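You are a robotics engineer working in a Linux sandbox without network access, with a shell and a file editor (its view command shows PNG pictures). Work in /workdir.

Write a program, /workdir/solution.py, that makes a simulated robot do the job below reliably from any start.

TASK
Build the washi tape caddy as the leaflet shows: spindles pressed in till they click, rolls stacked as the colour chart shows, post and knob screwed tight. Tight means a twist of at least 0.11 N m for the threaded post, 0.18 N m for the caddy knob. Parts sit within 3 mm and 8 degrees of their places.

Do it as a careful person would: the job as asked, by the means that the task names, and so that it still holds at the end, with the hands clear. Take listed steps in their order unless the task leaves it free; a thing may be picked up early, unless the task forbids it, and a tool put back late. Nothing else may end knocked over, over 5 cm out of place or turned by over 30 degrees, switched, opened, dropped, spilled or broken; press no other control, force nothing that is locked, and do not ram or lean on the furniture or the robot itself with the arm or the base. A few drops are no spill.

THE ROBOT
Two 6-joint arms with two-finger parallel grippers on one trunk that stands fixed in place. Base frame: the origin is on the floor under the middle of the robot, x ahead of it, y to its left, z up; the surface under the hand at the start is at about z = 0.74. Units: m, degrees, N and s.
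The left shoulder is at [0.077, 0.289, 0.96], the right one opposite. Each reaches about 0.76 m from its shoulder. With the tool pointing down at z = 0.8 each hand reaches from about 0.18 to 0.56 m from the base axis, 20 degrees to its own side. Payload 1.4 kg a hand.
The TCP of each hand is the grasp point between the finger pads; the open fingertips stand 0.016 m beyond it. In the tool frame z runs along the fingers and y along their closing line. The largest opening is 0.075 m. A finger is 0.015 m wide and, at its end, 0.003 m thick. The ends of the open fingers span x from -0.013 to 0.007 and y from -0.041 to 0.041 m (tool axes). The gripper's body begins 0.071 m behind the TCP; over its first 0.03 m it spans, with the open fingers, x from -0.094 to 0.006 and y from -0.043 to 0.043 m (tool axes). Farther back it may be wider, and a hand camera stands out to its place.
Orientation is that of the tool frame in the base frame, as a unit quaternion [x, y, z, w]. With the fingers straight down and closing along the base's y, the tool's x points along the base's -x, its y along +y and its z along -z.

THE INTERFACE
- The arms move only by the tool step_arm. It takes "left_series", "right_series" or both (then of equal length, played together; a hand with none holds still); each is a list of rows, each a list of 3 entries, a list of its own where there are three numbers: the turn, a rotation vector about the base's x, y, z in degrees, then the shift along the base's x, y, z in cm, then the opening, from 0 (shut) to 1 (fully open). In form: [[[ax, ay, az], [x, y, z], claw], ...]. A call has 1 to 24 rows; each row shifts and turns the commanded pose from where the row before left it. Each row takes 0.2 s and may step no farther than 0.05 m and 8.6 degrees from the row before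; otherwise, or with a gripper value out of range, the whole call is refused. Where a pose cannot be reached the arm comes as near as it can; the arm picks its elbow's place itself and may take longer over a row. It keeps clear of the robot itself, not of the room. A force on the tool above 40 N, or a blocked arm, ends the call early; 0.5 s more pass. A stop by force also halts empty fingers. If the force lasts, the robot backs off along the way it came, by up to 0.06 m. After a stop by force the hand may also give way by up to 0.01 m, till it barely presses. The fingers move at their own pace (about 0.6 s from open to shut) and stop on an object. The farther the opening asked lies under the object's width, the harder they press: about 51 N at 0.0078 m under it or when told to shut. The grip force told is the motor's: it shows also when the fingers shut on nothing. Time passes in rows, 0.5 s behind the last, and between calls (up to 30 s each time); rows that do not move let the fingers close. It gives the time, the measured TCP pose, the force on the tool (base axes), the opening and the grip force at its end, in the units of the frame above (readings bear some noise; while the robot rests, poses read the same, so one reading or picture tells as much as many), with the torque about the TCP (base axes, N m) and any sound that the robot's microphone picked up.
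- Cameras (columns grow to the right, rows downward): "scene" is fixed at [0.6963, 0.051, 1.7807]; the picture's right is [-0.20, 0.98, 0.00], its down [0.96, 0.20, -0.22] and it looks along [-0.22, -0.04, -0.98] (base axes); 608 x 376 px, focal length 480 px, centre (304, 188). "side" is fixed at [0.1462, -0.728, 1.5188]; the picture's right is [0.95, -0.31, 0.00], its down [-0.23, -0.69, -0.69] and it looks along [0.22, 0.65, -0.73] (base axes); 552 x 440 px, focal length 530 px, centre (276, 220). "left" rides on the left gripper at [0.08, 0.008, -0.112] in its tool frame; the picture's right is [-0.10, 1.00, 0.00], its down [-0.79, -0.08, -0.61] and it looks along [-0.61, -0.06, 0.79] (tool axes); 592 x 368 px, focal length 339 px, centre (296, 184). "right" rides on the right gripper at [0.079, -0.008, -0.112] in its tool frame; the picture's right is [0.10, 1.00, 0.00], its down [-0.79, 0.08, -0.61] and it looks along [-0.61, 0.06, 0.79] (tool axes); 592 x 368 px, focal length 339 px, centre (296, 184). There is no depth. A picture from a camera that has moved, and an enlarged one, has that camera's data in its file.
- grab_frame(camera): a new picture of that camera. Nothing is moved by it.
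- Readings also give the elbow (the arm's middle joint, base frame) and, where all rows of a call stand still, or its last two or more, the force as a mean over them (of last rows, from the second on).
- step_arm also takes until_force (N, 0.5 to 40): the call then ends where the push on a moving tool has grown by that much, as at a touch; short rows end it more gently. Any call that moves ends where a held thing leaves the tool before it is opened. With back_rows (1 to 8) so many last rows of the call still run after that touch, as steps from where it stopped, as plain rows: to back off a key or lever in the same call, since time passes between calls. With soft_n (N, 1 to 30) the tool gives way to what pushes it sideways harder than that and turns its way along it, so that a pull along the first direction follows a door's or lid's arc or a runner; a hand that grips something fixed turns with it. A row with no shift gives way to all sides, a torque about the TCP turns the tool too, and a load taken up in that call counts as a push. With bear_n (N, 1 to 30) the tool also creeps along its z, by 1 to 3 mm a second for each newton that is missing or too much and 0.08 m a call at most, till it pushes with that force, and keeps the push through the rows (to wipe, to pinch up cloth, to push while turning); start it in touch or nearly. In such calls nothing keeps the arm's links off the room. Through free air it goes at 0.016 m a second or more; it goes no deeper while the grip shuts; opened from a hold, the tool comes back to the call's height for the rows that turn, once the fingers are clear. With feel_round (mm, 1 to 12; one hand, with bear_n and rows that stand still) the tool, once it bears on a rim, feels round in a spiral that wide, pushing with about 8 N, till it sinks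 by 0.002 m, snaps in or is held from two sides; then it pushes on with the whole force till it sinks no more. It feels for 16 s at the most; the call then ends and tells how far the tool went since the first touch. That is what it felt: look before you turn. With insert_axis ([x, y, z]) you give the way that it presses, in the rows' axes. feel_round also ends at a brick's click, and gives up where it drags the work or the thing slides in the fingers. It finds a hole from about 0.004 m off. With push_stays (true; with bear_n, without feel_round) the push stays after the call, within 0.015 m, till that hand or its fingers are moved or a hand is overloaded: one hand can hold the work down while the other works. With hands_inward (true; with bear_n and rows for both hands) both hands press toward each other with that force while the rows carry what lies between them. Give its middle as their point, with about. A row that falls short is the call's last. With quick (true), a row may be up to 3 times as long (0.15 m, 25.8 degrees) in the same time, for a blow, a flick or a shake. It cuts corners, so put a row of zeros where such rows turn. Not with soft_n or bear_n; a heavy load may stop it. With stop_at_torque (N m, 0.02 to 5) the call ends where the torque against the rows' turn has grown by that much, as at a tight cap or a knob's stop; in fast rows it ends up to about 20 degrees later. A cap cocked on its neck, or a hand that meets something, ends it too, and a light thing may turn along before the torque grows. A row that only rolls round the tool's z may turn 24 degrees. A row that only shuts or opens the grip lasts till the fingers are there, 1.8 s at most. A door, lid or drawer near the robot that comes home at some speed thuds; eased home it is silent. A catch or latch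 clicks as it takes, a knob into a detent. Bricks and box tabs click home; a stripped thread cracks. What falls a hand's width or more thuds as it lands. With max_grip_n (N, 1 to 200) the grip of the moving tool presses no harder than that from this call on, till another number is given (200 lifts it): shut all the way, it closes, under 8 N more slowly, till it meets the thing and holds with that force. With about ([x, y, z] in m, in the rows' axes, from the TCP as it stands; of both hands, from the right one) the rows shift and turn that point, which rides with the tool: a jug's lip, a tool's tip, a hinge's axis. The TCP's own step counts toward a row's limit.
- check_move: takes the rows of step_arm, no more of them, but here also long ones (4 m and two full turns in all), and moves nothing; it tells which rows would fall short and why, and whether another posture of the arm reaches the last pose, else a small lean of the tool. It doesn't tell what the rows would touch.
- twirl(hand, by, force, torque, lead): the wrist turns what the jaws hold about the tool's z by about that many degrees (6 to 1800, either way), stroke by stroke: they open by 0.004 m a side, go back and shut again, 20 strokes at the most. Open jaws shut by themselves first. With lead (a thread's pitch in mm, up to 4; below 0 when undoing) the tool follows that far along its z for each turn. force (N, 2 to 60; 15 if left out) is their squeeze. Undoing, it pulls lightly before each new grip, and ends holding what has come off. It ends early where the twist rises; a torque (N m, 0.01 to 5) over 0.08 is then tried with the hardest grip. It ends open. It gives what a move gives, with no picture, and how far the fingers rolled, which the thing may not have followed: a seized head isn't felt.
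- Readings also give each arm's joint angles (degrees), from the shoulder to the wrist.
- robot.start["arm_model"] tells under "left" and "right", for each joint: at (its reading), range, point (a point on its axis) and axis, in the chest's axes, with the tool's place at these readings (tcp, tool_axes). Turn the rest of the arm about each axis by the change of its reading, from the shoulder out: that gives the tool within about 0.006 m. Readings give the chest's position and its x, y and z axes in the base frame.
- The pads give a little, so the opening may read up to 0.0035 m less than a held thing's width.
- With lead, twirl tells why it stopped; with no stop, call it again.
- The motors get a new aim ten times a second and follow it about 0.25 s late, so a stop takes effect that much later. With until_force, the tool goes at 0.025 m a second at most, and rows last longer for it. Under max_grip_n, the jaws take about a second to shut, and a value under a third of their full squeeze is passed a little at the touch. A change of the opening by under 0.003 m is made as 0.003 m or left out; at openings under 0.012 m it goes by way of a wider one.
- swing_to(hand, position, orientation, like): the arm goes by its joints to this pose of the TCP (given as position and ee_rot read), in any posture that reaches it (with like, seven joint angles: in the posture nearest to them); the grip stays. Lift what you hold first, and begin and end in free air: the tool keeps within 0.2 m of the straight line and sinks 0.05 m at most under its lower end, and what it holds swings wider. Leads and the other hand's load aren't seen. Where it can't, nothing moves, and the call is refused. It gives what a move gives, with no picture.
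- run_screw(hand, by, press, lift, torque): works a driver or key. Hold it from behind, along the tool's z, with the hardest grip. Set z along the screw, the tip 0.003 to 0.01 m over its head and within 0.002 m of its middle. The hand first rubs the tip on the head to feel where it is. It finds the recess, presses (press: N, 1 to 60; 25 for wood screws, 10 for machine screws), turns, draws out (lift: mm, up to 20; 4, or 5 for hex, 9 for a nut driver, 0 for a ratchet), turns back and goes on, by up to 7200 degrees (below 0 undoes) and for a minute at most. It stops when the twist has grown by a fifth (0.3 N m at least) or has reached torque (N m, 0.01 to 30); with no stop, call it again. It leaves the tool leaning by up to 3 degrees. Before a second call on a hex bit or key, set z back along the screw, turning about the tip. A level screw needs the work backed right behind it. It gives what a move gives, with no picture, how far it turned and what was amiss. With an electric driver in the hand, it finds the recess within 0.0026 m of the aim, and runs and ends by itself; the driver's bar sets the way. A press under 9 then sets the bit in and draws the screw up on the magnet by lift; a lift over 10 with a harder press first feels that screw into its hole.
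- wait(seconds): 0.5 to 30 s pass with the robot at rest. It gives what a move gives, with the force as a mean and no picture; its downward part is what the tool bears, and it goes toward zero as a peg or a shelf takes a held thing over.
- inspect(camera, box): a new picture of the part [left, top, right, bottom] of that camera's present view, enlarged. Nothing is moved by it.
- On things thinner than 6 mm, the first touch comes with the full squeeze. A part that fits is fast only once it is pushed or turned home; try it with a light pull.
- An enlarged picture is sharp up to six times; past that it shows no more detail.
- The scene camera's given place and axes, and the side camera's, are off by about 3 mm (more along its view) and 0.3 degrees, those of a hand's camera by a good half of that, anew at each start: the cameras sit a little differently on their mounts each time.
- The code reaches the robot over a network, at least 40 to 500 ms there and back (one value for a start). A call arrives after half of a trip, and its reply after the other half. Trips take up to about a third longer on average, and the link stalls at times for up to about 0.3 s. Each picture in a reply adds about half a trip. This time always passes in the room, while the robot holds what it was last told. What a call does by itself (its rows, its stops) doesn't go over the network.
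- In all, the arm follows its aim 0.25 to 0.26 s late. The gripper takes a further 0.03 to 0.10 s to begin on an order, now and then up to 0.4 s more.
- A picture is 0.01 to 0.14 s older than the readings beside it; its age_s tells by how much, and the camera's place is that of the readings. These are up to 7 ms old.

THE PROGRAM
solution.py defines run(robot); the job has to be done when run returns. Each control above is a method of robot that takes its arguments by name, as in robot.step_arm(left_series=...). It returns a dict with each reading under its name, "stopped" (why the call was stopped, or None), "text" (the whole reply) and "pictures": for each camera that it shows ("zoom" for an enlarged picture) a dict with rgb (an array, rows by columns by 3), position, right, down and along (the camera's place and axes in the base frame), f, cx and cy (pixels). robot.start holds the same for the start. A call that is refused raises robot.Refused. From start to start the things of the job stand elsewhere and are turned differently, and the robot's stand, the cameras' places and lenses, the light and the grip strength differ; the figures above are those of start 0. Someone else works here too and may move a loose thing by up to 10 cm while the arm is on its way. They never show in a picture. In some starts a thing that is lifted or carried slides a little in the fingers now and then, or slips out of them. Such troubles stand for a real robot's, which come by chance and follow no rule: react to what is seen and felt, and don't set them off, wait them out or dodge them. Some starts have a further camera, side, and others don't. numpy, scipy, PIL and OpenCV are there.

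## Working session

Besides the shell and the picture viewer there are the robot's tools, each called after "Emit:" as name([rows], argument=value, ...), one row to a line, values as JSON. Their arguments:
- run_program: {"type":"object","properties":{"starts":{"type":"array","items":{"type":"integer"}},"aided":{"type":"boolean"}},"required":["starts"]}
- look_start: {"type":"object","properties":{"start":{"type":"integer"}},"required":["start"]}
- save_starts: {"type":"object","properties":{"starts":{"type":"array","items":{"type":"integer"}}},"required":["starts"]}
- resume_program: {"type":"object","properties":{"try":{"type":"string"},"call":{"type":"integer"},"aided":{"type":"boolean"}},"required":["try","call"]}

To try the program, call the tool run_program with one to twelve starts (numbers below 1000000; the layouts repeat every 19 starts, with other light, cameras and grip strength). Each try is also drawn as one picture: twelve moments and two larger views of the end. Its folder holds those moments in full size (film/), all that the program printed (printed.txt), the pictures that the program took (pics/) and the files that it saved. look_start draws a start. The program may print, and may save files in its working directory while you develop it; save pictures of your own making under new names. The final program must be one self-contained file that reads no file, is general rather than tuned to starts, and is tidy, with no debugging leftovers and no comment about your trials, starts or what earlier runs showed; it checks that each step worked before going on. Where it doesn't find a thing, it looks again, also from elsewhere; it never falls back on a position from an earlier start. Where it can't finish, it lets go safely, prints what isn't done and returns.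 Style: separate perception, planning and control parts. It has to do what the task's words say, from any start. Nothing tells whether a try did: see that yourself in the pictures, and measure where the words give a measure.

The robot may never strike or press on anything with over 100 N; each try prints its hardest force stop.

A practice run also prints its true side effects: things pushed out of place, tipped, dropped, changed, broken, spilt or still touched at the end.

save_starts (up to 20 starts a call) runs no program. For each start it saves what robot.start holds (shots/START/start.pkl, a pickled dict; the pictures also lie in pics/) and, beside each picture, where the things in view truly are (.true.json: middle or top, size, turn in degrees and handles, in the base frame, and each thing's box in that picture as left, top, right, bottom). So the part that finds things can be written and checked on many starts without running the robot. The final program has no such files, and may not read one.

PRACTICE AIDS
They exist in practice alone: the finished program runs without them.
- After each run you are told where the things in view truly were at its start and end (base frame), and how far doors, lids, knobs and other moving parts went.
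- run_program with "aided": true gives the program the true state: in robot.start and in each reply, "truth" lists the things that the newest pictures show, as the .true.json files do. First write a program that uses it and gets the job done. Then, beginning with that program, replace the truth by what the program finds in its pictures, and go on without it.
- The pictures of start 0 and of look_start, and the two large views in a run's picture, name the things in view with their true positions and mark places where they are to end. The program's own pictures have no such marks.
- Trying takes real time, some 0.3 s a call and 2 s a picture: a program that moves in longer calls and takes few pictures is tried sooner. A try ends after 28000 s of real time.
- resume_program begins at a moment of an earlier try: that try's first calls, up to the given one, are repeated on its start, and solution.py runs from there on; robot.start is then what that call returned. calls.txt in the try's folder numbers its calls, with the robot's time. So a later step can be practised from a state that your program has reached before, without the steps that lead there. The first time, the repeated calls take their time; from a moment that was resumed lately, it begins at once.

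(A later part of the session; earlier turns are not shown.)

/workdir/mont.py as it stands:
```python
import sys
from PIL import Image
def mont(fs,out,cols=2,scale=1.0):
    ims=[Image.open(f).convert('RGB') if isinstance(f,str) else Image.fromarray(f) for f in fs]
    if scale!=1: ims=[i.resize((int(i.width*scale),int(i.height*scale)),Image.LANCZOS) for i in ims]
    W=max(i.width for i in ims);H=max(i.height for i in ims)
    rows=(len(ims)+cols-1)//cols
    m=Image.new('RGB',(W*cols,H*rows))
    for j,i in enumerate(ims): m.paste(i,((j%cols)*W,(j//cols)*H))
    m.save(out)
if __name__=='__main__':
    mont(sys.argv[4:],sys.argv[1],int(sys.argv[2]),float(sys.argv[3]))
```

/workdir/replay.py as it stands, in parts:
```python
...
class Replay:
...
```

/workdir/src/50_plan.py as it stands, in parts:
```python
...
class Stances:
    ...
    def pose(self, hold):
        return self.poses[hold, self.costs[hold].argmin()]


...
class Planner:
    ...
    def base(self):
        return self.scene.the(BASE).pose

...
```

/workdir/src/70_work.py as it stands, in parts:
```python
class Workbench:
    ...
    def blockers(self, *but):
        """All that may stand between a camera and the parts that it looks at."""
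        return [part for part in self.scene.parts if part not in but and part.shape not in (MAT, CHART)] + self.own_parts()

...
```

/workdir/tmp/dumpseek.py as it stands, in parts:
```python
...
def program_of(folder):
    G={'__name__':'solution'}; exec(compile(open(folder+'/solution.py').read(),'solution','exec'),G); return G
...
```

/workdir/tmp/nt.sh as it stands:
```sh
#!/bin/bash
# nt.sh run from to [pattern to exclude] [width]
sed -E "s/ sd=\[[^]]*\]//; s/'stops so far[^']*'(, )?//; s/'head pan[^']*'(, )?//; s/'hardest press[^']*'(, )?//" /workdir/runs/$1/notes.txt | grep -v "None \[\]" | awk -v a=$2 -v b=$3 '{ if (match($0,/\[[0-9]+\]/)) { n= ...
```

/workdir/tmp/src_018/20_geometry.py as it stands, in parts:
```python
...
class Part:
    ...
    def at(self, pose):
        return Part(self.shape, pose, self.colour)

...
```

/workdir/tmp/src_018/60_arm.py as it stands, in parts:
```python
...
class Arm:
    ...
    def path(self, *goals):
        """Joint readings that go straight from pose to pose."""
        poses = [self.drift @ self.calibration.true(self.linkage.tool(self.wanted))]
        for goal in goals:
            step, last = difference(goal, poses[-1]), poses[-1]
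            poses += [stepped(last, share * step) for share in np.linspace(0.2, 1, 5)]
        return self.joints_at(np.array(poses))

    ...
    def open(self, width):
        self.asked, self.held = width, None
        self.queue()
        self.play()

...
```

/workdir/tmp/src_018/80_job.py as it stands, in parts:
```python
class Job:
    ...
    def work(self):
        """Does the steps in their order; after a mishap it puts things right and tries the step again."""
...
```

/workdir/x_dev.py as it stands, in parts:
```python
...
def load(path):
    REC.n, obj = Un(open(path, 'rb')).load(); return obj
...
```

```bash
cd /workdir && tmp/nt.sh 018_start43 545 625 "anchor\|follow\|held"; cat tmp/pics.py; ls runs/018_start43 runs/018_start43/film | head -60
```

```text
[548] shut 0.0315 29 [ 0.37 0.22 -0.34 -0.31 0.56 1.47]
[550] place 1.166 lean 30
[554] align [ 0.81 0.75 -0.15 2.93 3.63 -17.03]
[560] peck 0 before [ 0.47 -0.23 0.45 -0.23 1.25 2.91] after [0. 0. 0. 1.87 0.65 0.4 ] aside [0. 0.] [-4.8, -4.8, 2.7]
[563] peck 1 before [-0.7 -0.33 0.02 -1.87 -0.65 3.1 ] after [ 0. 0. 0. 0.28 -0.36 -6.63] aside [-0. 0.] [8.9, 5.5, -1.3]
[566] peck 1 before [-0.36 0.05 -1.78 -0.28 0.36 2.13] after [ 0. 0. 0. -0.32 -0.57 -0.18] aside [-0. 0.] [5.4, 1.5, 5.9]
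[569] peck 2 before [-0.12 0.2 -0.66 0.32 0.57 3.68] after [ 0. 0. 0. -0.56 -0.69 -0.57] aside [ 0. -0.] [-1.3, -2.4, 5.4]
[572] peck 3 before [-0. -0.38 -0.17 0.56 0.69 4.07] after [ 0. 0. 0. -0.48 -0.96 -0.68] aside [0. 0.] [7.0, 0.1, 6.1]
[575] peck 4 before [ 0. -0.38 -0.25 0.48 0.96 4.18] after [ 0. 0. 0. -0.52 -1.15 -0.7 ] aside [-1.74 -0.24] [6.1, 0.1, 6.8]
[578] peck 5 before [ 0.05 -0.18 -0.12 0.52 1.15 4.2 ] after [ 0. 0. 0. -0.37 -1.03 -0.79] aside [ 1.44 -1.01] [3.7, -1.7, 4.9]
[581] peck 6 before [ 0.16 -0.42 -0.29 0.37 1.03 4.29] after [ 0. 0. 0. -0.45 -0.94 -0.72] aside [-0. 0.] [5.6, 0.1, 6.0]
[584] peck 7 before [ 0.07 -0.3 -0.19 0.45 0.94 4.22] after [ 0. 0. 0. -0.46 -1.07 -0.81] aside [-0.91 -1.51] [0.9, -1.5, 6.3]
[587] peck 8 before [ 0.14 -0.29 -0.08 0.46 1.07 4.31] after [ 0. 0. 0. -0.29 -0.99 -0.98] aside [1.69 0.49] [-4.6, -6.1, 4.5]
 [588] None ['heard: pop']
[590] peck 9 before [ 0.11 -0.78 -0.32 0.29 0.99 4.48] after [ 0. 0. 0. -0.32 -1.01 -1.01] aside [-0. 0.] [6.8, 0.6, 6.4]
[590] MISHAP the plate does not go on
[590] STEP plate 993.9
 [591] None ['heard: snap']
[591] set down plate [ 0.38 -0.07 0.75] 1.704 0 0
[617] doubted []
[622] pick plate left 7.846 sup=0.91/172 d=[-0.29 0.18 0.75 2.27 -1.42 0.53]
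import sys,os; sys.path.insert(0,'/workdir')
from replay import *
ims=[]; cols=2
if os.path.exists('/workdir/tmp/o.png'): os.remove('/workdir/tmp/o.png')
for a in sys.argv[1:]:
    if not a.isdigit(): log=pickle.load(open('/workdir/runs/'+a.split('/')[-1]+'/record.pkl','rb')); tag=a.split('start')[-1]; continue
    k=int(a)
    while not log[k][2]['pictures']: k-=1
    r=unpack(log[k][2]); im=list(r['pictures'].values())[0]['rgb'].copy(); cv2.putText(im,f'{tag}: {k} {log[k][1]["camera"]}',(4,18),0,.6,(255,0,0),2); ims.append(cv2.resize(im,(592,368)))
while len(ims)%2: ims.append(ims[0]*0)
cv2.imwrite('/workdir/tmp/o.png',np.vstack([np.hstack(ims[k:k+2]) for k in range(0,len(ims),2)])[...,::-1])
runs/018_start43:
calls.txt
ck_0.pkl
ck_1.pkl
ck_10.pkl
ck_11.pkl
ck_12.pkl
ck_13.pkl
ck_14.pkl
ck_15.pkl
ck_16.pkl
ck_17.pkl
ck_18.pkl
ck_2.pkl
ck_3.pkl
ck_4.pkl
ck_5.pkl
ck_6.pkl
ck_7.pkl
ck_8.pkl
ck_9.pkl
film
film.png
notes.txt
pics
printed.txt
record.pkl
solution.py

runs/018_start43/film:
00_0s.png
01_54s.png
02_98s.png
03_143s.png
04_212s.png
05_301s.png
06_485s.png
07_666s.png
08_864s.png
09_1012s.png
10_1182s.png
11_1376s.png
```

```bash
cd /workdir && for d in runs/01[5678]_*; do echo "$(basename $d): $(grep -oE "^ *\[[0-9]+\].*heard: [a-z, ]*" $d/notes.txt | sed -E 's/^ *\[([0-9]+)\].*heard: /\1:/' | tr '\n' ' ')"; done; cat runs/018_start40/printed.txt | tail -60 | cut -c1-200
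```

```text
015_start3: 
016_start20: 191:snap 375:snap 417:snap 661:pop 662:snap 
016_start22: 169:snap 198:snap 240:snap 
016_start25: 173:snap 196:snap 237:snap 
016_start27: 171:snap 212:snap 
016_start28: 163:snap 211:snap 247:snap 
016_start29: 162:snap 208:snap 245:snap 
016_start30: 179:snap 292:snap 334:snap 
016_start32: 320:snap 498:snap 
016_start33: 166:snap 194:snap 672:pop 
016_start34: 164:snap 192:snap 229:snap 
016_start36: 163:snap 186:snap 212:snap 
016_start37: 165:snap 308:snap 853:pop 
017_start20: 
017_start22: 
017_start25: 
017_start27: 
017_start28: 
017_start30: 323:thud 
017_start34: 
017_start36: 92:snap 94:snap 
018_start31: 173:snap 197:snap 238:snap 
018_start35: 172:snap 199:snap 225:snap 
018_start38: 207:snap 305:snap 343:snap 
018_start40: 212:snap 240:snap 315:snap 346:pop 819:pop 820:snap 824:pop, snap 
018_start43: 173:snap 218:snap 265:snap 588:pop 591:snap 
018_start45: 165:snap 192:snap 223:snap 501:pop 504:snap 
018_start46: 165:snap 200:snap 239:snap 512:snap 
018_start47: 161:snap 200:snap 245:snap 
018_start51: 171:snap 299:snap 326:snap 
018_start52: 166:snap 192:snap 228:snap 
018_start53: 169:snap 197:snap 222:snap 
018_start56: 168:snap 197:snap 229:snap 504:pop 507:pop 
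back spindle: the spindle is not where it was
right spindle: the spindle sits badly in the hand
The caddy is built.
t 1756.7 exceptions 0
calls 842 cpu 259
```

```bash
cd /workdir && cat > tmp/heard.py <<'E'
import sys,glob,pickle
for d in sorted(glob.glob(f'/workdir/runs/{sys.argv[1]}_*')):
    try: log=pickle.load(open(d+'/record.pkl','rb'))
    except Exception: continue
    print(d.split('/')[-1], ' '.join(f"{k}{'' if n=='step_arm' else '('+n+')'}:{r.get('heard')}" for k,(n,a,r) in enumerate(log) if r.get('heard') or 'heard' in r.get('text','')))
E
python tmp/heard.py 018; python tmp/heard.py 016; python - <<'E'
import pickle
log=pickle.load(open('/workdir/runs/018_start40/record.pkl','rb'))
print(log[348][0], log[348][2]['text'], list(log[348][2]))
E
tmp/nt.sh 018_start46 500 516 "anchor\|follow"; tmp/nt.sh 018_start46 158 202 "anchor\|follow\|held"
```

```text
018_start31 173:snap 197:snap 238:snap
018_start35 172:snap 199:snap 225:snap
018_start38 207:snap 305:snap 343:snap
018_start40 212:snap 240:snap 315:snap 346:pop 819:pop 820:snap 824:pop, snap
018_start43 173:snap 218:snap 265:snap 588:pop 591:snap
018_start45 165:snap 192:snap 223:snap 501:pop 504:snap
018_start46 165:snap 200:snap 239:snap 512:snap
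018_start47 161:snap 200:snap 245:snap
018_start51 171:snap 299:snap 326:snap
018_start52 166:snap 192:snap 228:snap
018_start53 169:snap 197:snap 222:snap
018_start56 168:snap 197:snap 229:snap 504:pop 507:pop
016_start20 191:snap 375:snap 417:snap 661:pop 662:snap
016_start22 169:snap 198:snap 240:snap
016_start25 173:snap 196:snap 237:snap
016_start27 171:snap 212:snap
016_start28 163:snap 211:snap 247:snap
016_start29 162:snap 208:snap 245:snap
016_start30 179:snap 292:snap 334:snap
016_start32 320:snap 498:snap
016_start33 166:snap 194:snap 672:pop
016_start34 164:snap 192:snap 229:snap
016_start36 163:snap 186:snap 212:snap
016_start37 165:snap 308:snap 853:pop
step_arm time: 742.8
left_position: [0.5114, 0.3033, 0.9793]
left_ee_rot: [0.54, 0.74, -0.222, 0.334]
left_wrist_force: [1.6, 0.3, -0.3]
left_torque: [0.01, 0.01, 0.02]
left_grip_width: 0.0518
left_grasp_force: 0.0
left_joint angles: [-12.1, 33.0, 0.0, 67.1, 71.1, 43.4, -80.4]
left_elbow: [0.2199, 0.3339, 1.181]
right_position: [0.7006, -0.0861, 0.8593]
right_ee_rot: [-0.067, 0.893, 0.051, 0.441]
right_wrist_force: [-0.6, -0.3, -1.4]
right_torque: [0.01, -0.01, 0.02]
right_grip_width: 0.0462
right_grasp_force: 0.3
right_joint angles: [19.7, 66.0, 0.0, 43.9, 17.6, 97.0, 7.7]
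right_elbow: [0.3061, -0.212, 1.0671]
right joints allow a turn about the tool's z of: [110.0, -120.0]
chest position: [0.0, -0.0, 0.9599]
chest axes: [[1.0, 0.0, 0.0], [0.0, 1.0, 0.0], [0.0, 0.0, 1.0]] ['stopped', 'text', 'time', 'left_position', 'left_ee_rot', 'left_wrist_force', 'left_torque', 'left_grip_width', 'left_grasp_force', 'left_joint angles', 'left_elbow', 'right_position', 'right_ee_rot', 'right_wrist_force', 'right_torque', 'right_grip_width', 'right_grasp_force', 'right_joint angles', 'right_elbow', "right joints allow a turn about the tool's z of", 'chest position', 'chest axes', 'pictures']
[502] held sup=0.69/504 d=[ 0.23 0.15 -0.3 -1.27 0.05 0.4 ] near 12.02 11.81 0.1194
[502] align [ -0.48 -0.73 -0.07 5.38 0.22 -15.82]
[505] held sup=0.69/504 d=[-0.01 -0.09 -0.22 0.81 0.03 -0.3 ] near 12.05 11.84 0.2224
[508] held sup=0.68/501 d=[ 0.01 -0.09 -0.1 -0.01 -0.07 -0.04] near 11.87 11.75 0.1537
[508] peck 0 before [ 0.11 -0.23 0.26 0.7 0.3 0.34] after [ 0. 0. 0. -0.6 0.04 -6.96] aside [0. 0.] [5.3, 3.0, 0.8]
[511] held sup=0.66/493 d=[ 0.02 0.11 0.07 0.07 0.02 -0.11] wide 11.3 11.36 0.1358
[511] peck 0 before [-0.03 -0.14 0.2 0.6 -0.04 2.46] after [ 0. 0. 0. 0.44 0.37 -0.85] aside [0. 0.] [-2.7, -0.8, 5.9]
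 [512] None ['heard: snap', ]
[514] held sup=0.67/480 d=[-0.19 0.23 0.02 -0.1 0.01 0.18] near 11.41 11.28 0.03007
[514] peck 1 before [-0.09 -0.01 0.13 -0.44 -0.37 4.35] after [ 0. 0. 0. -0.54 -0.53 -7.17] aside [-0. 0.] [0.0, 0.1, 1.6]
[515] slid [ 0.18 -0.04 -0.1 -0.24 0.18 0.69] [-5.7, -1.7, 2.3]
[163] peck 0 before [-0.04 0.4 0.37 -0.9 0.43 -0.15] after [ 0. 0. 0. 0.75 0.17 -1.89] aside [0. 0.] [-5.4, 4.9, 4.2]
[164] press 10 [ 0.89 0.24 -0.04 -2.8 0.34 -4.09] [-5.7, 4.1, 12.7] [0.01, 0.14, -0.05]
 [165] None ['heard: snap']
[165] press 15 [ 0.77 0.15 0.3 -3.61 1.2 -7.68] [-3.0, 1.4, 15.9] [-0.08, 0.06, 0.0]
[166] eased [ 0.04 -0.43 0.88 -0.3 0.38 -0.53] [-3.6, 1.5, 3.8]
[170] seated sup=0.91/81 d=[ 0.03 0.06 -0.03 0.12 -0.07 -4.62] [ 0.09 -0.05 0.38]
[170] CKPT 2 cpu 46.28
[170] STEP left spindle 352.7
[172] pick spindle left 4.488 sup=0.92/128 d=[-0.28 -0.55 -1.43 -1.42 -0.62 2.54]
[172] reversed 7.428 against 8.734
[175] shut 0.0218 50.2 [-0.02 0.05 -0.15 0.59 -0.5 0.45]
[176] set down spindle [ 0.48 -0.03 0.76] 0.7352 0 0
 [180] stopped in row 1 (left hand): the force on the tool passed its limit at 40 N (the readings are from after the stop); the commanded pose is now the measured one ['s
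[184] pick spindle right 1.903 sup=0.78/163 d=[-0.32 -0.57 0.3 1.94 -1.21 -0.04]
[184] reversed 6.286 against 8.061
[186] shut 0.0214 49.6 [ 0.2 -0.3 0.16 -0.36 -0.01 0.4 ]
[188] place 1.48 lean 45
[192] reversed 6.751 against 10.86
[192] align [ 0.93 1.71 -0.05 -1.13 2.15 -16.37]
[198] peck 0 before [ 0.41 -0.19 0.51 0.84 0.9 -1.12] after [ 0. 0. 0. 1.1 0.27 -4.14] aside [0. 0.] [-2.8, -3.1, 2.5]
[199] press 10 [ 0.39 0.8 0.19 -1.26 0.93 -3.37] [-0.7, 1.8, 12.5] [-0.04, 0.16, 0.05]
 [200] None ['heard: snap', ]
[200] press 15 [ 0.48 1.15 0.18 -1.72 0.28 -5.97] [-1.4, 0.8, 18.1] [0.04, 0.13, 0.05]
[201] eased [ 0.11 -0.34 -0.19 0.37 0.08 0.17] [1.0, 2.1, 1.2]
```

```bash
cd /workdir && cat replay.py && cat tmp/p1.py | head -40; python tmp/pics.py 018_start40 341 344 349 350
```

```text
"""usage: from replay import *; G=program('x_1.py'); play(G,'runs/009_start0')"""
import os; os.environ['OMP_NUM_THREADS']='1'; os.environ['OPENBLAS_NUM_THREADS']='1'
import glob,pickle,cv2,numpy as np,sys
from mont import mont
def unpack(r): return dict(r,pictures={k:dict(p,rgb=cv2.imdecode(p['rgb'],1)) for k,p in r['pictures'].items()})
class End(BaseException): pass
class Replay:
    replay=True; Refused=type('Refused',(Exception,),{})
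    def __init__(s,folder,skip=0,stop=10**9): s.log=pickle.load(open(folder+'/record.pkl','rb')); s.k=skip; s.stop=stop; s.start=unpack(s.log[0][2])
    def __getattr__(s,name):
        def f(**a):
            s.k+=1
            if s.k>=min(len(s.log),s.stop): raise End('end of record')
            if s.log[s.k][0]!=name and {name,s.log[s.k][0]}!={'inspect','grab_frame'}: raise End(f'diverged at {s.k}: {name} vs {s.log[s.k][0]}')
            r=unpack(s.log[s.k][2])
            if r['pictures']: p=list(r['pictures'].values())[0]; r['pictures']={'zoom':p,a['camera']:p}
            return r
        return f
def program(*extra):
    G={'__name__':'solution'}
    for f in sorted(glob.glob('/workdir/src/[0-9]*.py'))+['/workdir/x_dev.py',*extra]: exec(compile(open(f).read(),f,'exec'),G)
    return G
def watch(G):
    """records every edge fit as (call, view copy, parts after, blockers, fit)"""
    fits=[]; inner=G['fit_edges']
    def fe(parts,views,pivot,doubt,reach,blockers=(),start=None):
        f=inner(parts,views,pivot,doubt,reach,blockers,start); import copy
        fits.append((G['REC'].n,[copy.copy(v) for v in views],[p.at(f.motion@p.pose) for p in parts],[copy.copy(b) for b in blockers],f)); return f
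    G['fit_edges']=fe; return fits
def overlay(G,item,k=0):
    n,views,parts,blockers,f=item; v=views[k]; im=v.rgb.copy(); rows=G['visible_edges'](parts,v.eye,blockers); rows=rows[v.shows(rows[:,:3])]
    for u in v.project(rows[:,:3]): cv2.circle(im,(int(u[0]),int(u[1])),1,(0,255,255),-1)
    cv2.putText(im,f'{n} {parts[0].name} {f.support:.2f}',(4,16),0,.55,(255,0,0),2); return im
def play(G,folder,**k):
    try: G['run'](Replay(folder,**k))
    except End as e: print(e)
import sys; sys.path.insert(0,'/workdir'); sys.path.insert(0,'/workdir/tmp')
from dumpseek import *
Refused=Replay.Refused
class Stop(BaseException): pass
folder=sys.argv[1]
G=program_of(folder)
def landing(P,hand,part,grip,stops):
    print(hand,len(stops),np.round(G['inverse'](grip),3)); 
    for p in P.obstacles(part): print(p.name,np.round(p.middle,3),end='; ')
    for stop in stops[:40:4]:
        print(np.round(stop[:3,3],3),[round(P.picks(hand,part,G['raised'](stop,r/1000),G['inverse'](grip)[None]).best[0],1) for r in (0,8,20)])
    raise Stop
G['Planner'].landing=landing
R=Replay(folder); G['REC']=G['Rec'](R); J=G['load'](folder+'/ck_16.pkl'); R.k=G['REC'].n
try: J.work()
except Stop: pass
```

View /workdir/tmp/o.png

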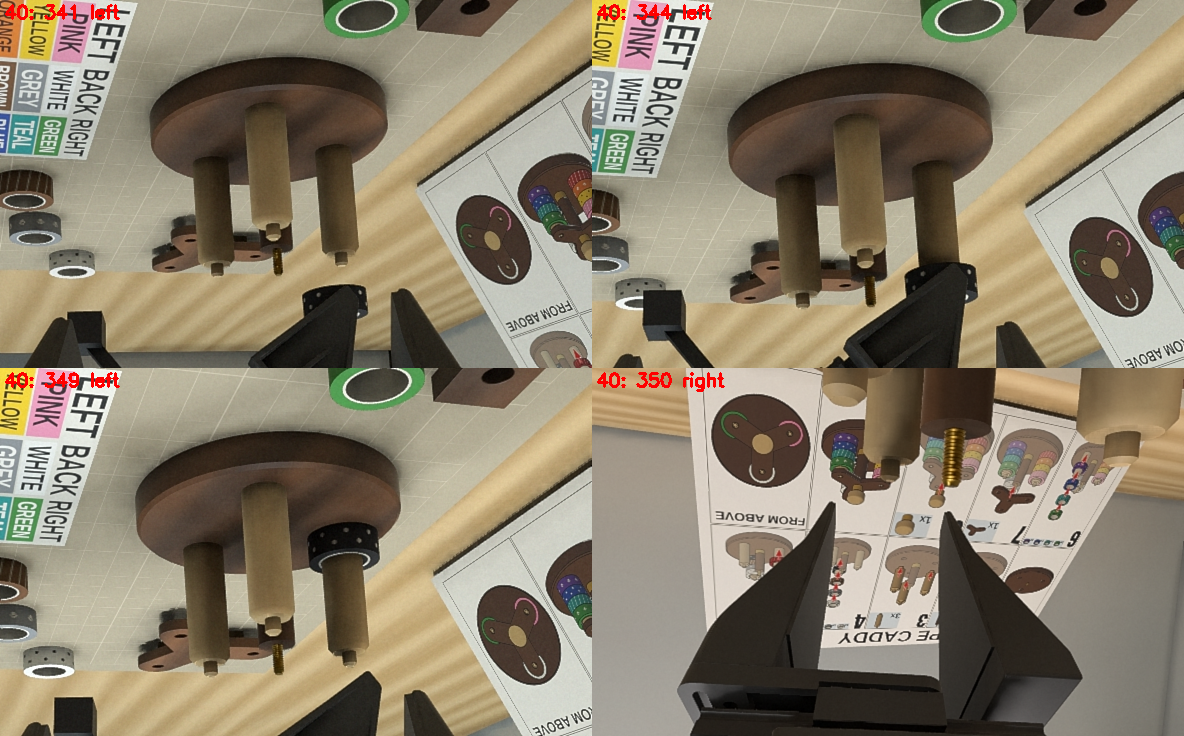

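```bash
cd /workdir && cat tmp/dumpseek.py | head -20; cat > tmp/p2.py <<'E'
import sys; sys.path.insert(0,'/workdir'); sys.path.insert(0,'/workdir/tmp')
from dumpseek import *
Refused=Replay.Refused
folder=sys.argv[1]; G=program_of(folder); np.set_printoptions(precision=2,suppress=True,linewidth=200)
W=G['Workbench']; inner=W.watch
def watch(B,watcher,parts=(),spin=12*G['DEG']):
    v=inner(B,watcher,parts,spin)
    if v is not None:
        out=[]
        for p in B.assembly:
            if p.shape is G['SPINDLE']:
                seat=p.at(G['frame'](np.r_[p.pose[:2,3],B.base.pose[2,3]]))
                f=G['fit_edges']([seat],[v],seat.pose[:3,3],G['spread'](2,(.2,.2,2)),3e-3,B.blockers(p))
                out.append(f"{f.support:.2f} {G['dif'](f.motion@seat.pose,seat.pose)[[0,1,5]]}")
        print(G['REC'].n,watcher.hand,*out)
    return v
W.watch=watch
R=Replay(folder,stop=int(sys.argv[3])); G['REC']=G['Rec'](R); J=G['load'](folder+f'/ck_{sys.argv[2]}.pkl'); R.k=G['REC'].n
try: J.work()
except End as e: print(e)
E
python tmp/p2.py runs/018_start40 4 385 2>&1 | tail -20
```

```text
"""replays a run and saves every see_held / see_seated / anchor / follow situation"""
import sys; sys.path.insert(0,'/workdir')
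from replay import *
import copy
def program_of(folder):
    G={'__name__':'solution'}; exec(compile(open(folder+'/solution.py').read(),'solution','exec'),G); return G
def pack(G,b):
    if isinstance(b,G['Gripper']): return ('G',b.pose.copy(),b.opening)
    if isinstance(b.shape,G['Cluster']): return ('C',np.c_[b.shape.centres[:,0],b.shape.radii],b.pose.copy())
    return ('P',b.shape.name,b.pose.copy(),b.colour)
def packv(v): return (cv2.imencode('.png',np.ascontiguousarray(v.rgb))[1],v.focal,v.centre,v.pose.copy())
if __name__=='__main__':
  for folder in sys.argv[1:]:
    G=program_of(folder); out=[]; inner=G['seek_edges']
    def se(parts,views,pivot,doubt,grain,blockers,shifts,turns=(np.eye(4),),*a,**k):
        f=inner(parts,views,pivot,doubt,grain,blockers,shifts,turns,*a,**k); fr=sys._getframe(1); who=fr.f_code.co_name
        if who in ('see_held','see_seated'):
            arm=fr.f_locals.get('arm')
            out.append(dict(n=G['REC'].n,who=who,parts=[pack(G,p) for p in parts],views=[packv(v) for v in views],pivot=pivot,doubt=doubt,grain=grain,blockers=[pack(G,b) for b in blockers],shifts=shifts,turns=turns,fit=(f.motion,f.support,f.seen),tool=arm.pose if arm else None))
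        return f
339 left 0.88 [ 1.98  0.78 -0.31] 0.71 [ 2.27  0.71 -0.31] 0.73 [0.44 0.05 0.41]
341 left 0.82 [-2.19 -1.02  0.17] 0.75 [ 2.24  0.83 -0.32] 0.75 [-3.   -1.1   0.82]
344 left 0.86 [ 1.75  0.88 -0.41] 0.75 [ 2.27  0.74 -0.35] 0.77 [-2.56 -0.96  0.77]
349 left 0.84 [ 2.08  1.06 -0.2 ] 0.78 [ 2.41  0.81 -0.4 ] 0.80 [-2.45 -0.93  0.78]
358 left 0.85 [1.82 0.91 0.78] 0.75 [ 2.22  0.79 -0.4 ] 0.75 [-0.55 -0.27  0.52]
360 left 0.86 [ 2.09  1.22 -0.69] 0.79 [ 2.31  0.89 -0.45] 0.75 [-3.76 -1.27  0.9 ]
363 left 0.87 [ 4.21  2.26 -0.5 ] 0.79 [ 2.1   0.78 -0.44] 0.77 [-3.27 -1.09  0.89]
368 left 0.78 [ 1.57  0.86 -0.39] 0.79 [ 2.07  0.85 -0.43] 0.80 [-2.97 -0.95  0.79]
376 left 0.83 [1.54 0.73 0.64] 0.76 [ 1.68  0.65 -0.31] 0.75 [-0.22 -0.16  0.39]
378 left 0.85 [ 2.11  1.02 -0.59] 0.81 [ 2.07  0.79 -0.47] 0.76 [-3.23 -1.07  0.75]
381 left 0.78 [ 3.05  1.55 -0.19] 0.79 [ 1.71  0.7  -0.4 ] 0.77 [-3.13 -1.08  0.67]
end of record
```

```bash
cd /workdir && tmp/nt.sh 018_start38 225 268 "follow" 150; python tmp/pics.py 018_start38 238 239 256 257 262 263
```

```text
[227] shut 0.0216 44.9 [-0.06 0.27 -0.17 0.58 -0.72 -0.4 ]
[229] place 0.1692 lean 65
[233] anchor left sup=0.70/332 d=[-0. -0.21 0.12 -0.53 -4.42 0.79]
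[233] held sup=0.84/282 d=[ 0.58 0.44 0.64 -0.13 -2.78 1.46] near 11.67 11.64 0.9967
[233] reversed 5.991 against 11.67
[233] align [ -1.09 -0.66 -0.96 1.75 -1.53 -17.94]
[236] anchor left sup=0.71/383 d=[-0.11 -0.03 -0.95 -0.27 1.55 -0.06]
[236] held sup=0.75/273 d=[-0.85 0.16 0.07 0.21 1.14 0.36] wide 9.776 9.994 0.9927
[239] anchor left sup=0.73/365 d=[ 0.05 -0.02 -0.97 -1.14 -1.61 -0.89]
[239] held sup=0.70/283 d=[-0.96 0.5 1.01 0.03 -0.66 0.05] near 9.307 8.572 1.388
[239] peck 0 before [ 0.62 0.06 -1.06 0.06 0.76 0.42] after [ 0. 0. 0. -1.23 -1.73 0.68] aside [0. 0.] [-3.3, 2.6, 5.5]
[242] anchor left sup=0.73/377 d=[ 0.41 0.04 0.04 0.03 1.02 -1.6 ]
[242] held sup=0.69/272 d=[-1.38 0.34 0.42 -0.22 -0.43 -0.06] near 8.951 8.695 0.8372
[242] circled [-1.42 -3.04 0.88] False [3.2, 0.8, 7.0]
[245] anchor left sup=0.73/367 d=[-0.34 0.08 -0.7 0.23 -1.22 1.41]
[245] held sup=0.66/284 d=[-0.6 0.17 0.34 0.03 -0.2 -0.07] wide 8.355 8.575 0.4326
[245] peck 1 before [ 3.86 -1.99 -0.95 1.42 3.04 2.62] after [ 0. 0. 0. -0.82 -0.95 0.41] aside [-0. 0.] [0.0, 0.9, 5.2]
[248] anchor left sup=0.74/367 d=[ 0.16 -0.02 0.08 0.18 0.74 -1.25]
[248] held sup=0.67/286 d=[-0.22 0.09 0.37 -0.06 -0.25 0.02] wide 8.684 8.741 0.4177
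[248] circled [-0.74 -1.48 0.57] False [3.7, 0.8, 7.1]
[251] anchor left sup=0.71/381 d=[-0.25 -0.02 -0.27 0.25 -0.91 1.11]
[251] held sup=0.61/312 d=[ 0.03 -0.01 2.71 -0.24 -0.16 -0.06] near 8.046 8.612 5.066
[251] peck 2 before [ 2. -1.28 -0.74 0.74 1.48 2.93] after [ 0. 0. 0. -0.96 0.39 0.4 ] aside [ 0. -0.] [-5.6, 3.7, 6.0]
[254] anchor left sup=0.73/372 d=[ 0.2 0.03 -0.23 -0.56 0.79 -0.92]
[254] held sup=0.64/306 d=[ 0.11 -0.13 0.65 0.14 0.68 -0.07] wide 8.432 8.525 1.212
[254] circled [-0.49 -0.05 0.45] False [4.6, 2.4, 7.1]
[257] anchor left sup=0.70/384 d=[-0.14 -0.04 -0.18 2.46 -1.16 1.26]
[257] held sup=0.57/311 d=[0.12 0.23 3.25 0.3 0.45 0.08] near 7.437 6.21 3.698
[257] peck 3 before [ 1.22 -1.04 -3.68 0.49 0.05 3.05] after [ 0. 0. 0. -1.02 0.63 0.46] aside [0. 0.] [4.1, 1.7, 4.8]
[260] anchor left sup=0.71/377 d=[ 0.22 -0.02 -0.08 0.63 0.56 -1.14]
[260] held sup=0.59/297 d=[-0.93 0.41 0.57 0. -0.04 0.08] wide 7.48 7.527 1.057
[260] circled [-1.18 -0.52 0.64] False [6.1, 1.5, 8.9]
[263] anchor left sup=0.25/259 d=[ 0.12 -0.76 -0.08 0.95 1.15 2.2 ]
[263] held sup=0.31/265 d=[ 3.55 -1.1 0.32 -0.07 1.8 0.12] near 2.628 2.949 12.32
[263] MISHAP the spindle is not seen in the hand
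[263] STEP left spindle 523
 [264] stopped in row 4 (left hand): the force on the tool passed its limit at 40 N (the readings are from after the stop); the commanded pose is now 
 [265] stopped in row 2 (left hand): the force on the tool passed its limit at 40 N (the readings are from after the stop); the commanded pose is now 
[265] set down spindle [0.42 0. 0.76] 0.4284 0 0
```

View /workdir/tmp/o.png

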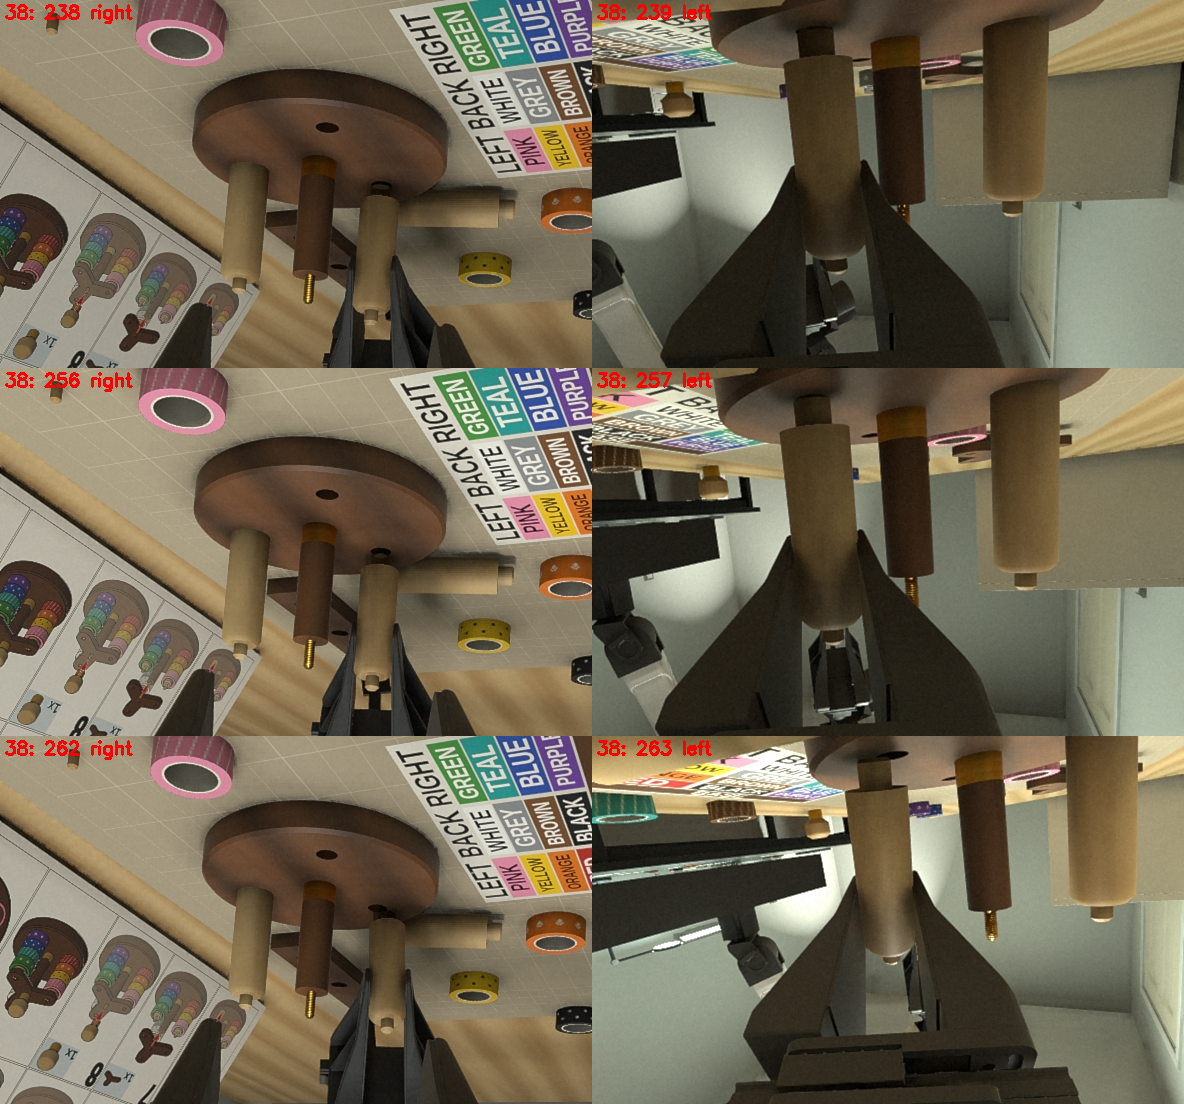

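```bash
cd /workdir && cat > tmp/j.py <<'E'
import sys,pickle,numpy as np
log=pickle.load(open('/workdir/runs/'+sys.argv[1]+'/record.pkl','rb'))
for k in range(int(sys.argv[2]),int(sys.argv[3])+1):
    n,a,r=log[k]
    if n!='step_arm': continue
    h='left' if 'left_series' in a else 'right'; rows=a[h+'_series']
    print(k,h[0],len(rows),'sum',np.round(np.sum([x[0] for x in rows],0),1).tolist(),np.round(np.sum([x[1] for x in rows],0)*10,1).tolist(),'p',np.round(np.array(r[h+'_position'])*1000).astype(int).tolist(),'q',[round(v) for i,v in enumerate(r[h+'_joint angles']) if i!=2],'F',r[h+'_wrist_force'],'w',r[h+'_grip_width'],(r['stopped'] or '')[:40])
E
python tmp/j.py 018_start38 229 270; python tmp/j.py 018_start46 175 182;  python tmp/j.py 018_start51 500 514
```

```text
230 l 24 sum [-70.8, -98.8, -82.4] [106.5, 1.7, 43.4] p [512, -18, 862] q [21, 52, 73, 25, 26, -64] F [-4.1, 1.3, 1.0] w 0.0216 
231 l 1 sum [0.0, 0.0, 0.0] [0.0, 0.0, 0.0] p [512, -18, 862] q [21, 52, 73, 25, 26, -64] F [-3.0, 0.4, 0.5] w 0.0216 
234 l 4 sum [-1.0, -0.8, -1.0] [1.3, -0.8, -18.2] p [514, -18, 843] q [21, 54, 74, 22, 25, -65] F [-6.2, 0.7, 2.1] w 0.0216 
237 l 7 sum [0.7, -0.0, -0.9] [0.7, -0.1, -9.0] p [513, -19, 839] q [21, 57, 70, 26, 24, -68] F [-3.3, 2.6, 5.5] w 0.0216 
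240 l 15 sum [2.2, 0.4, -0.0] [1.0, 4.4, -9.6] p [514, -18, 837] q [21, 58, 68, 29, 23, -70] F [3.2, 0.8, 7.0] w 0.0216 
243 l 9 sum [0.6, -1.4, -1.6] [-0.1, -5.1, 7.1] p [515, -20, 838] q [21, 58, 65, 34, 26, -73] F [0.0, 0.9, 5.2] w 0.0216 
246 l 15 sum [1.9, 0.4, 0.1] [1.5, 4.6, -7.4] p [516, -19, 837] q [21, 60, 63, 36, 25, -74] F [3.7, 0.8, 7.1] w 0.0216 
249 l 9 sum [-1.2, -0.7, -1.2] [0.2, -4.6, 7.1] p [516, -19, 838] q [21, 60, 61, 40, 26, -76] F [-5.6, 3.7, 6.0] w 0.0216 
252 l 15 sum [1.9, 0.3, 0.4] [1.1, 3.4, -7.4] p [516, -20, 837] q [21, 60, 61, 39, 26, -76] F [4.6, 2.4, 7.1] w 0.0216 
255 l 9 sum [-1.9, -0.4, -4.0] [0.5, -4.9, 6.1] p [519, -21, 837] q [21, 66, 50, 51, 25, -84] F [4.1, 1.7, 4.8] w 0.0216 
258 l 15 sum [2.1, 0.1, 0.3] [3.4, 2.8, -7.2] p [520, -21, 835] q [21, 67, 47, 54, 25, -84] F [6.1, 1.5, 8.9] w 0.0216 
261 l 9 sum [-1.0, -1.1, -3.8] [-0.7, -5.3, 5.8] p [528, -34, 853] q [22, 74, 31, 65, 21, -93] F [-7.1, 2.4, 8.8] w 0.0218 
264 l 7 sum [-7.5, -2.3, -1.3] [3.8, -9.8, 49.1] p [519, -33, 847] q [22, 74, 32, 67, 21, -94] F [9.2, -1.8, -2.0] w 0.0218 stopped in row 4 (left hand): the force 
265 l 2 sum [4.4, 0.1, 1.3] [5.1, 8.0, -6.9] p [522, -31, 842] q [22, 75, 32, 66, 22, -93] F [-10.0, 3.4, -5.8] w 0.0218 stopped in row 2 (left hand): the force 
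266 l 18 sum [70.1, -59.2, -24.7] [-152.8, -11.7, -35.6] p [371, -44, 811] q [62, 47, 88, 39, 118, -89] F [-0.1, -0.5, 1.5] w 0.0218 
267 l 3 sum [-0.3, 0.7, 0.7] [-2.9, 2.3, -22.7] p [368, -39, 788] q [62, 49, 90, 35, 117, -89] F [3.0, -5.2, -2.5] w 0.0218 
268 l 4 sum [-0.1, 0.1, 0.2] [0.7, -2.5, -14.4] p [370, -40, 776] q [62, 51, 89, 35, 117, -88] F [-2.9, 3.9, 4.9] w 0.0218 
269 l 1 sum [0.0, 0.0, 0.0] [0.0, 0.0, 0.0] p [370, -40, 775] q [62, 51, 89, 34, 117, -88] F [-0.4, 1.1, 1.8] w 0.0348 
270 l 5 sum [0.0, -0.0, -0.0] [0.4, 0.8, 48.2] p [370, -39, 821] q [62, 45, 88, 41, 117, -88] F [0.2, -0.7, -0.9] w 0.0348 
175 l 2 sum [0.0, 0.0, 0.0] [0.0, 0.0, 0.0] p [569, 162, 760] q [13, 48, 100, -9, 80, -13] F [-3.1, 0.9, 1.4] w 0.0218 
176 l 4 sum [-0.1, -0.1, -0.3] [0.5, 0.2, 45.8] p [567, 161, 804] q [13, 41, 99, -2, 80, -13] F [5.7, 0.5, -2.3] w 0.0218 
177 l 9 sum [0.8, 0.2, -2.5] [-116.6, -174.4, -14.9] p [453, -13, 790] q [40, 39, 107, -8, 97, 5] F [-1.3, 1.8, 1.4] w 0.0218 
178 l 3 sum [0.0, -0.3, 0.4] [-1.8, -0.8, -18.0] p [451, -13, 772] q [41, 41, 108, -11, 98, 5] F [0.4, 0.7, 2.6] w 0.0218 
179 l 4 sum [0.2, -0.0, 0.1] [0.6, -0.4, -15.0] p [451, -13, 760] q [41, 43, 108, -13, 98, 5] F [-6.8, 4.1, 9.4] w 0.0218 
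180 l 1 sum [0.0, 0.0, 0.0] [0.0, 0.0, 0.0] p [453, -13, 761] q [41, 43, 108, -14, 99, 5] F [3.4, -2.1, -1.1] w 0.0337 stopped in row 1 (left hand): the force 
181 l 4 sum [0.0, 0.4, -0.1] [-2.0, -1.3, 45.3] p [450, -14, 804] q [41, 37, 106, -5, 99, 5] F [0.2, 0.9, -2.6] w 0.0347 
182 l 12 sum [-5.9, 7.7, -43.4] [25.5, 315.3, 166.3] p [477, 302, 973] q [-12, 30, 73, 76, 46, -87] F [-4.8, -1.8, -1.3] w 0.0347 
501 r 9 sum [-0.1, -0.3, 0.3] [-1.2, 1.8, -60.1] p [414, -9, 789] q [32, 50, 78, 52, 84, 96] F [-2.3, -1.9, 1.0] w 0.038 
502 r 1 sum [0.0, 0.0, 0.0] [0.0, 0.0, 0.0] p [414, -8, 789] q [32, 50, 78, 52, 84, 96] F [-3.0, -2.3, 0.5] w 0.046 
503 r 7 sum [0.0, -0.0, -0.0] [-0.6, -0.7, 86.4] p [413, -9, 872] q [32, 44, 70, 67, 84, 96] F [0.8, 1.0, -1.3] w 0.046 
506 r 11 sum [25.3, -12.9, -4.6] [-167.3, -240.8, -62.4] p [244, -251, 813] q [-21, 6, 154, 21, 59, 45] F [1.2, -1.3, -0.5] w 0.052 
508 r 5 sum [-1.3, -1.4, 0.0] [-2.2, 0.6, -43.4] p [241, -250, 770] q [-21, 18, 158, 4, 59, 46] F [-2.3, -5.8, 15.3] w 0.0518 
509 r 2 sum [0.6, -0.1, -0.1] [-0.6, 0.4, 0.1] p [241, -249, 770] q [-21, 19, 158, 3, 59, 46] F [-2.7, -10.7, 21.1] w 0.0518 
510 r 2 sum [0.0, 0.0, 0.0] [0.0, 0.0, 0.0] p [240, -249, 769] q [-21, 19, 157, 4, 59, 46] F [-0.8, -1.2, 1.8] w 0.0474 stopped in row 1 (right hand): the force
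511 r 3 sum [-0.2, -0.4, 0.1] [1.5, 0.2, -1.2] p [245, -248, 771] q [-21, 19, 157, 3, 58, 46] F [1.4, -2.3, 4.3] w 0.0553 
512 r 14 sum [0.9, -1.3, -0.4] [3.6, 3.7, 120.1] p [246, -245, 887] q [-21, -12, 148, 42, 58, 47] F [0.8, 0.0, -3.8] w 0.0554 
513 r 12 sum [-23.9, 18.1, -30.4] [-199.8, -222.7, 113.0] p [47, -467, 1000] q [-95, -13, 112, 82, 90, 0] F [-0.7, 0.8, -1.3] w 0.0554 
514 l 24 sum [6.3, 62.5, 142.7] [-251.0, 99.7, 17.8] p [56, 469, 999] q [-92, -11, 111, 82, 87, -7] F [0.6, -0.7, 1.2] w 0.0464 
```

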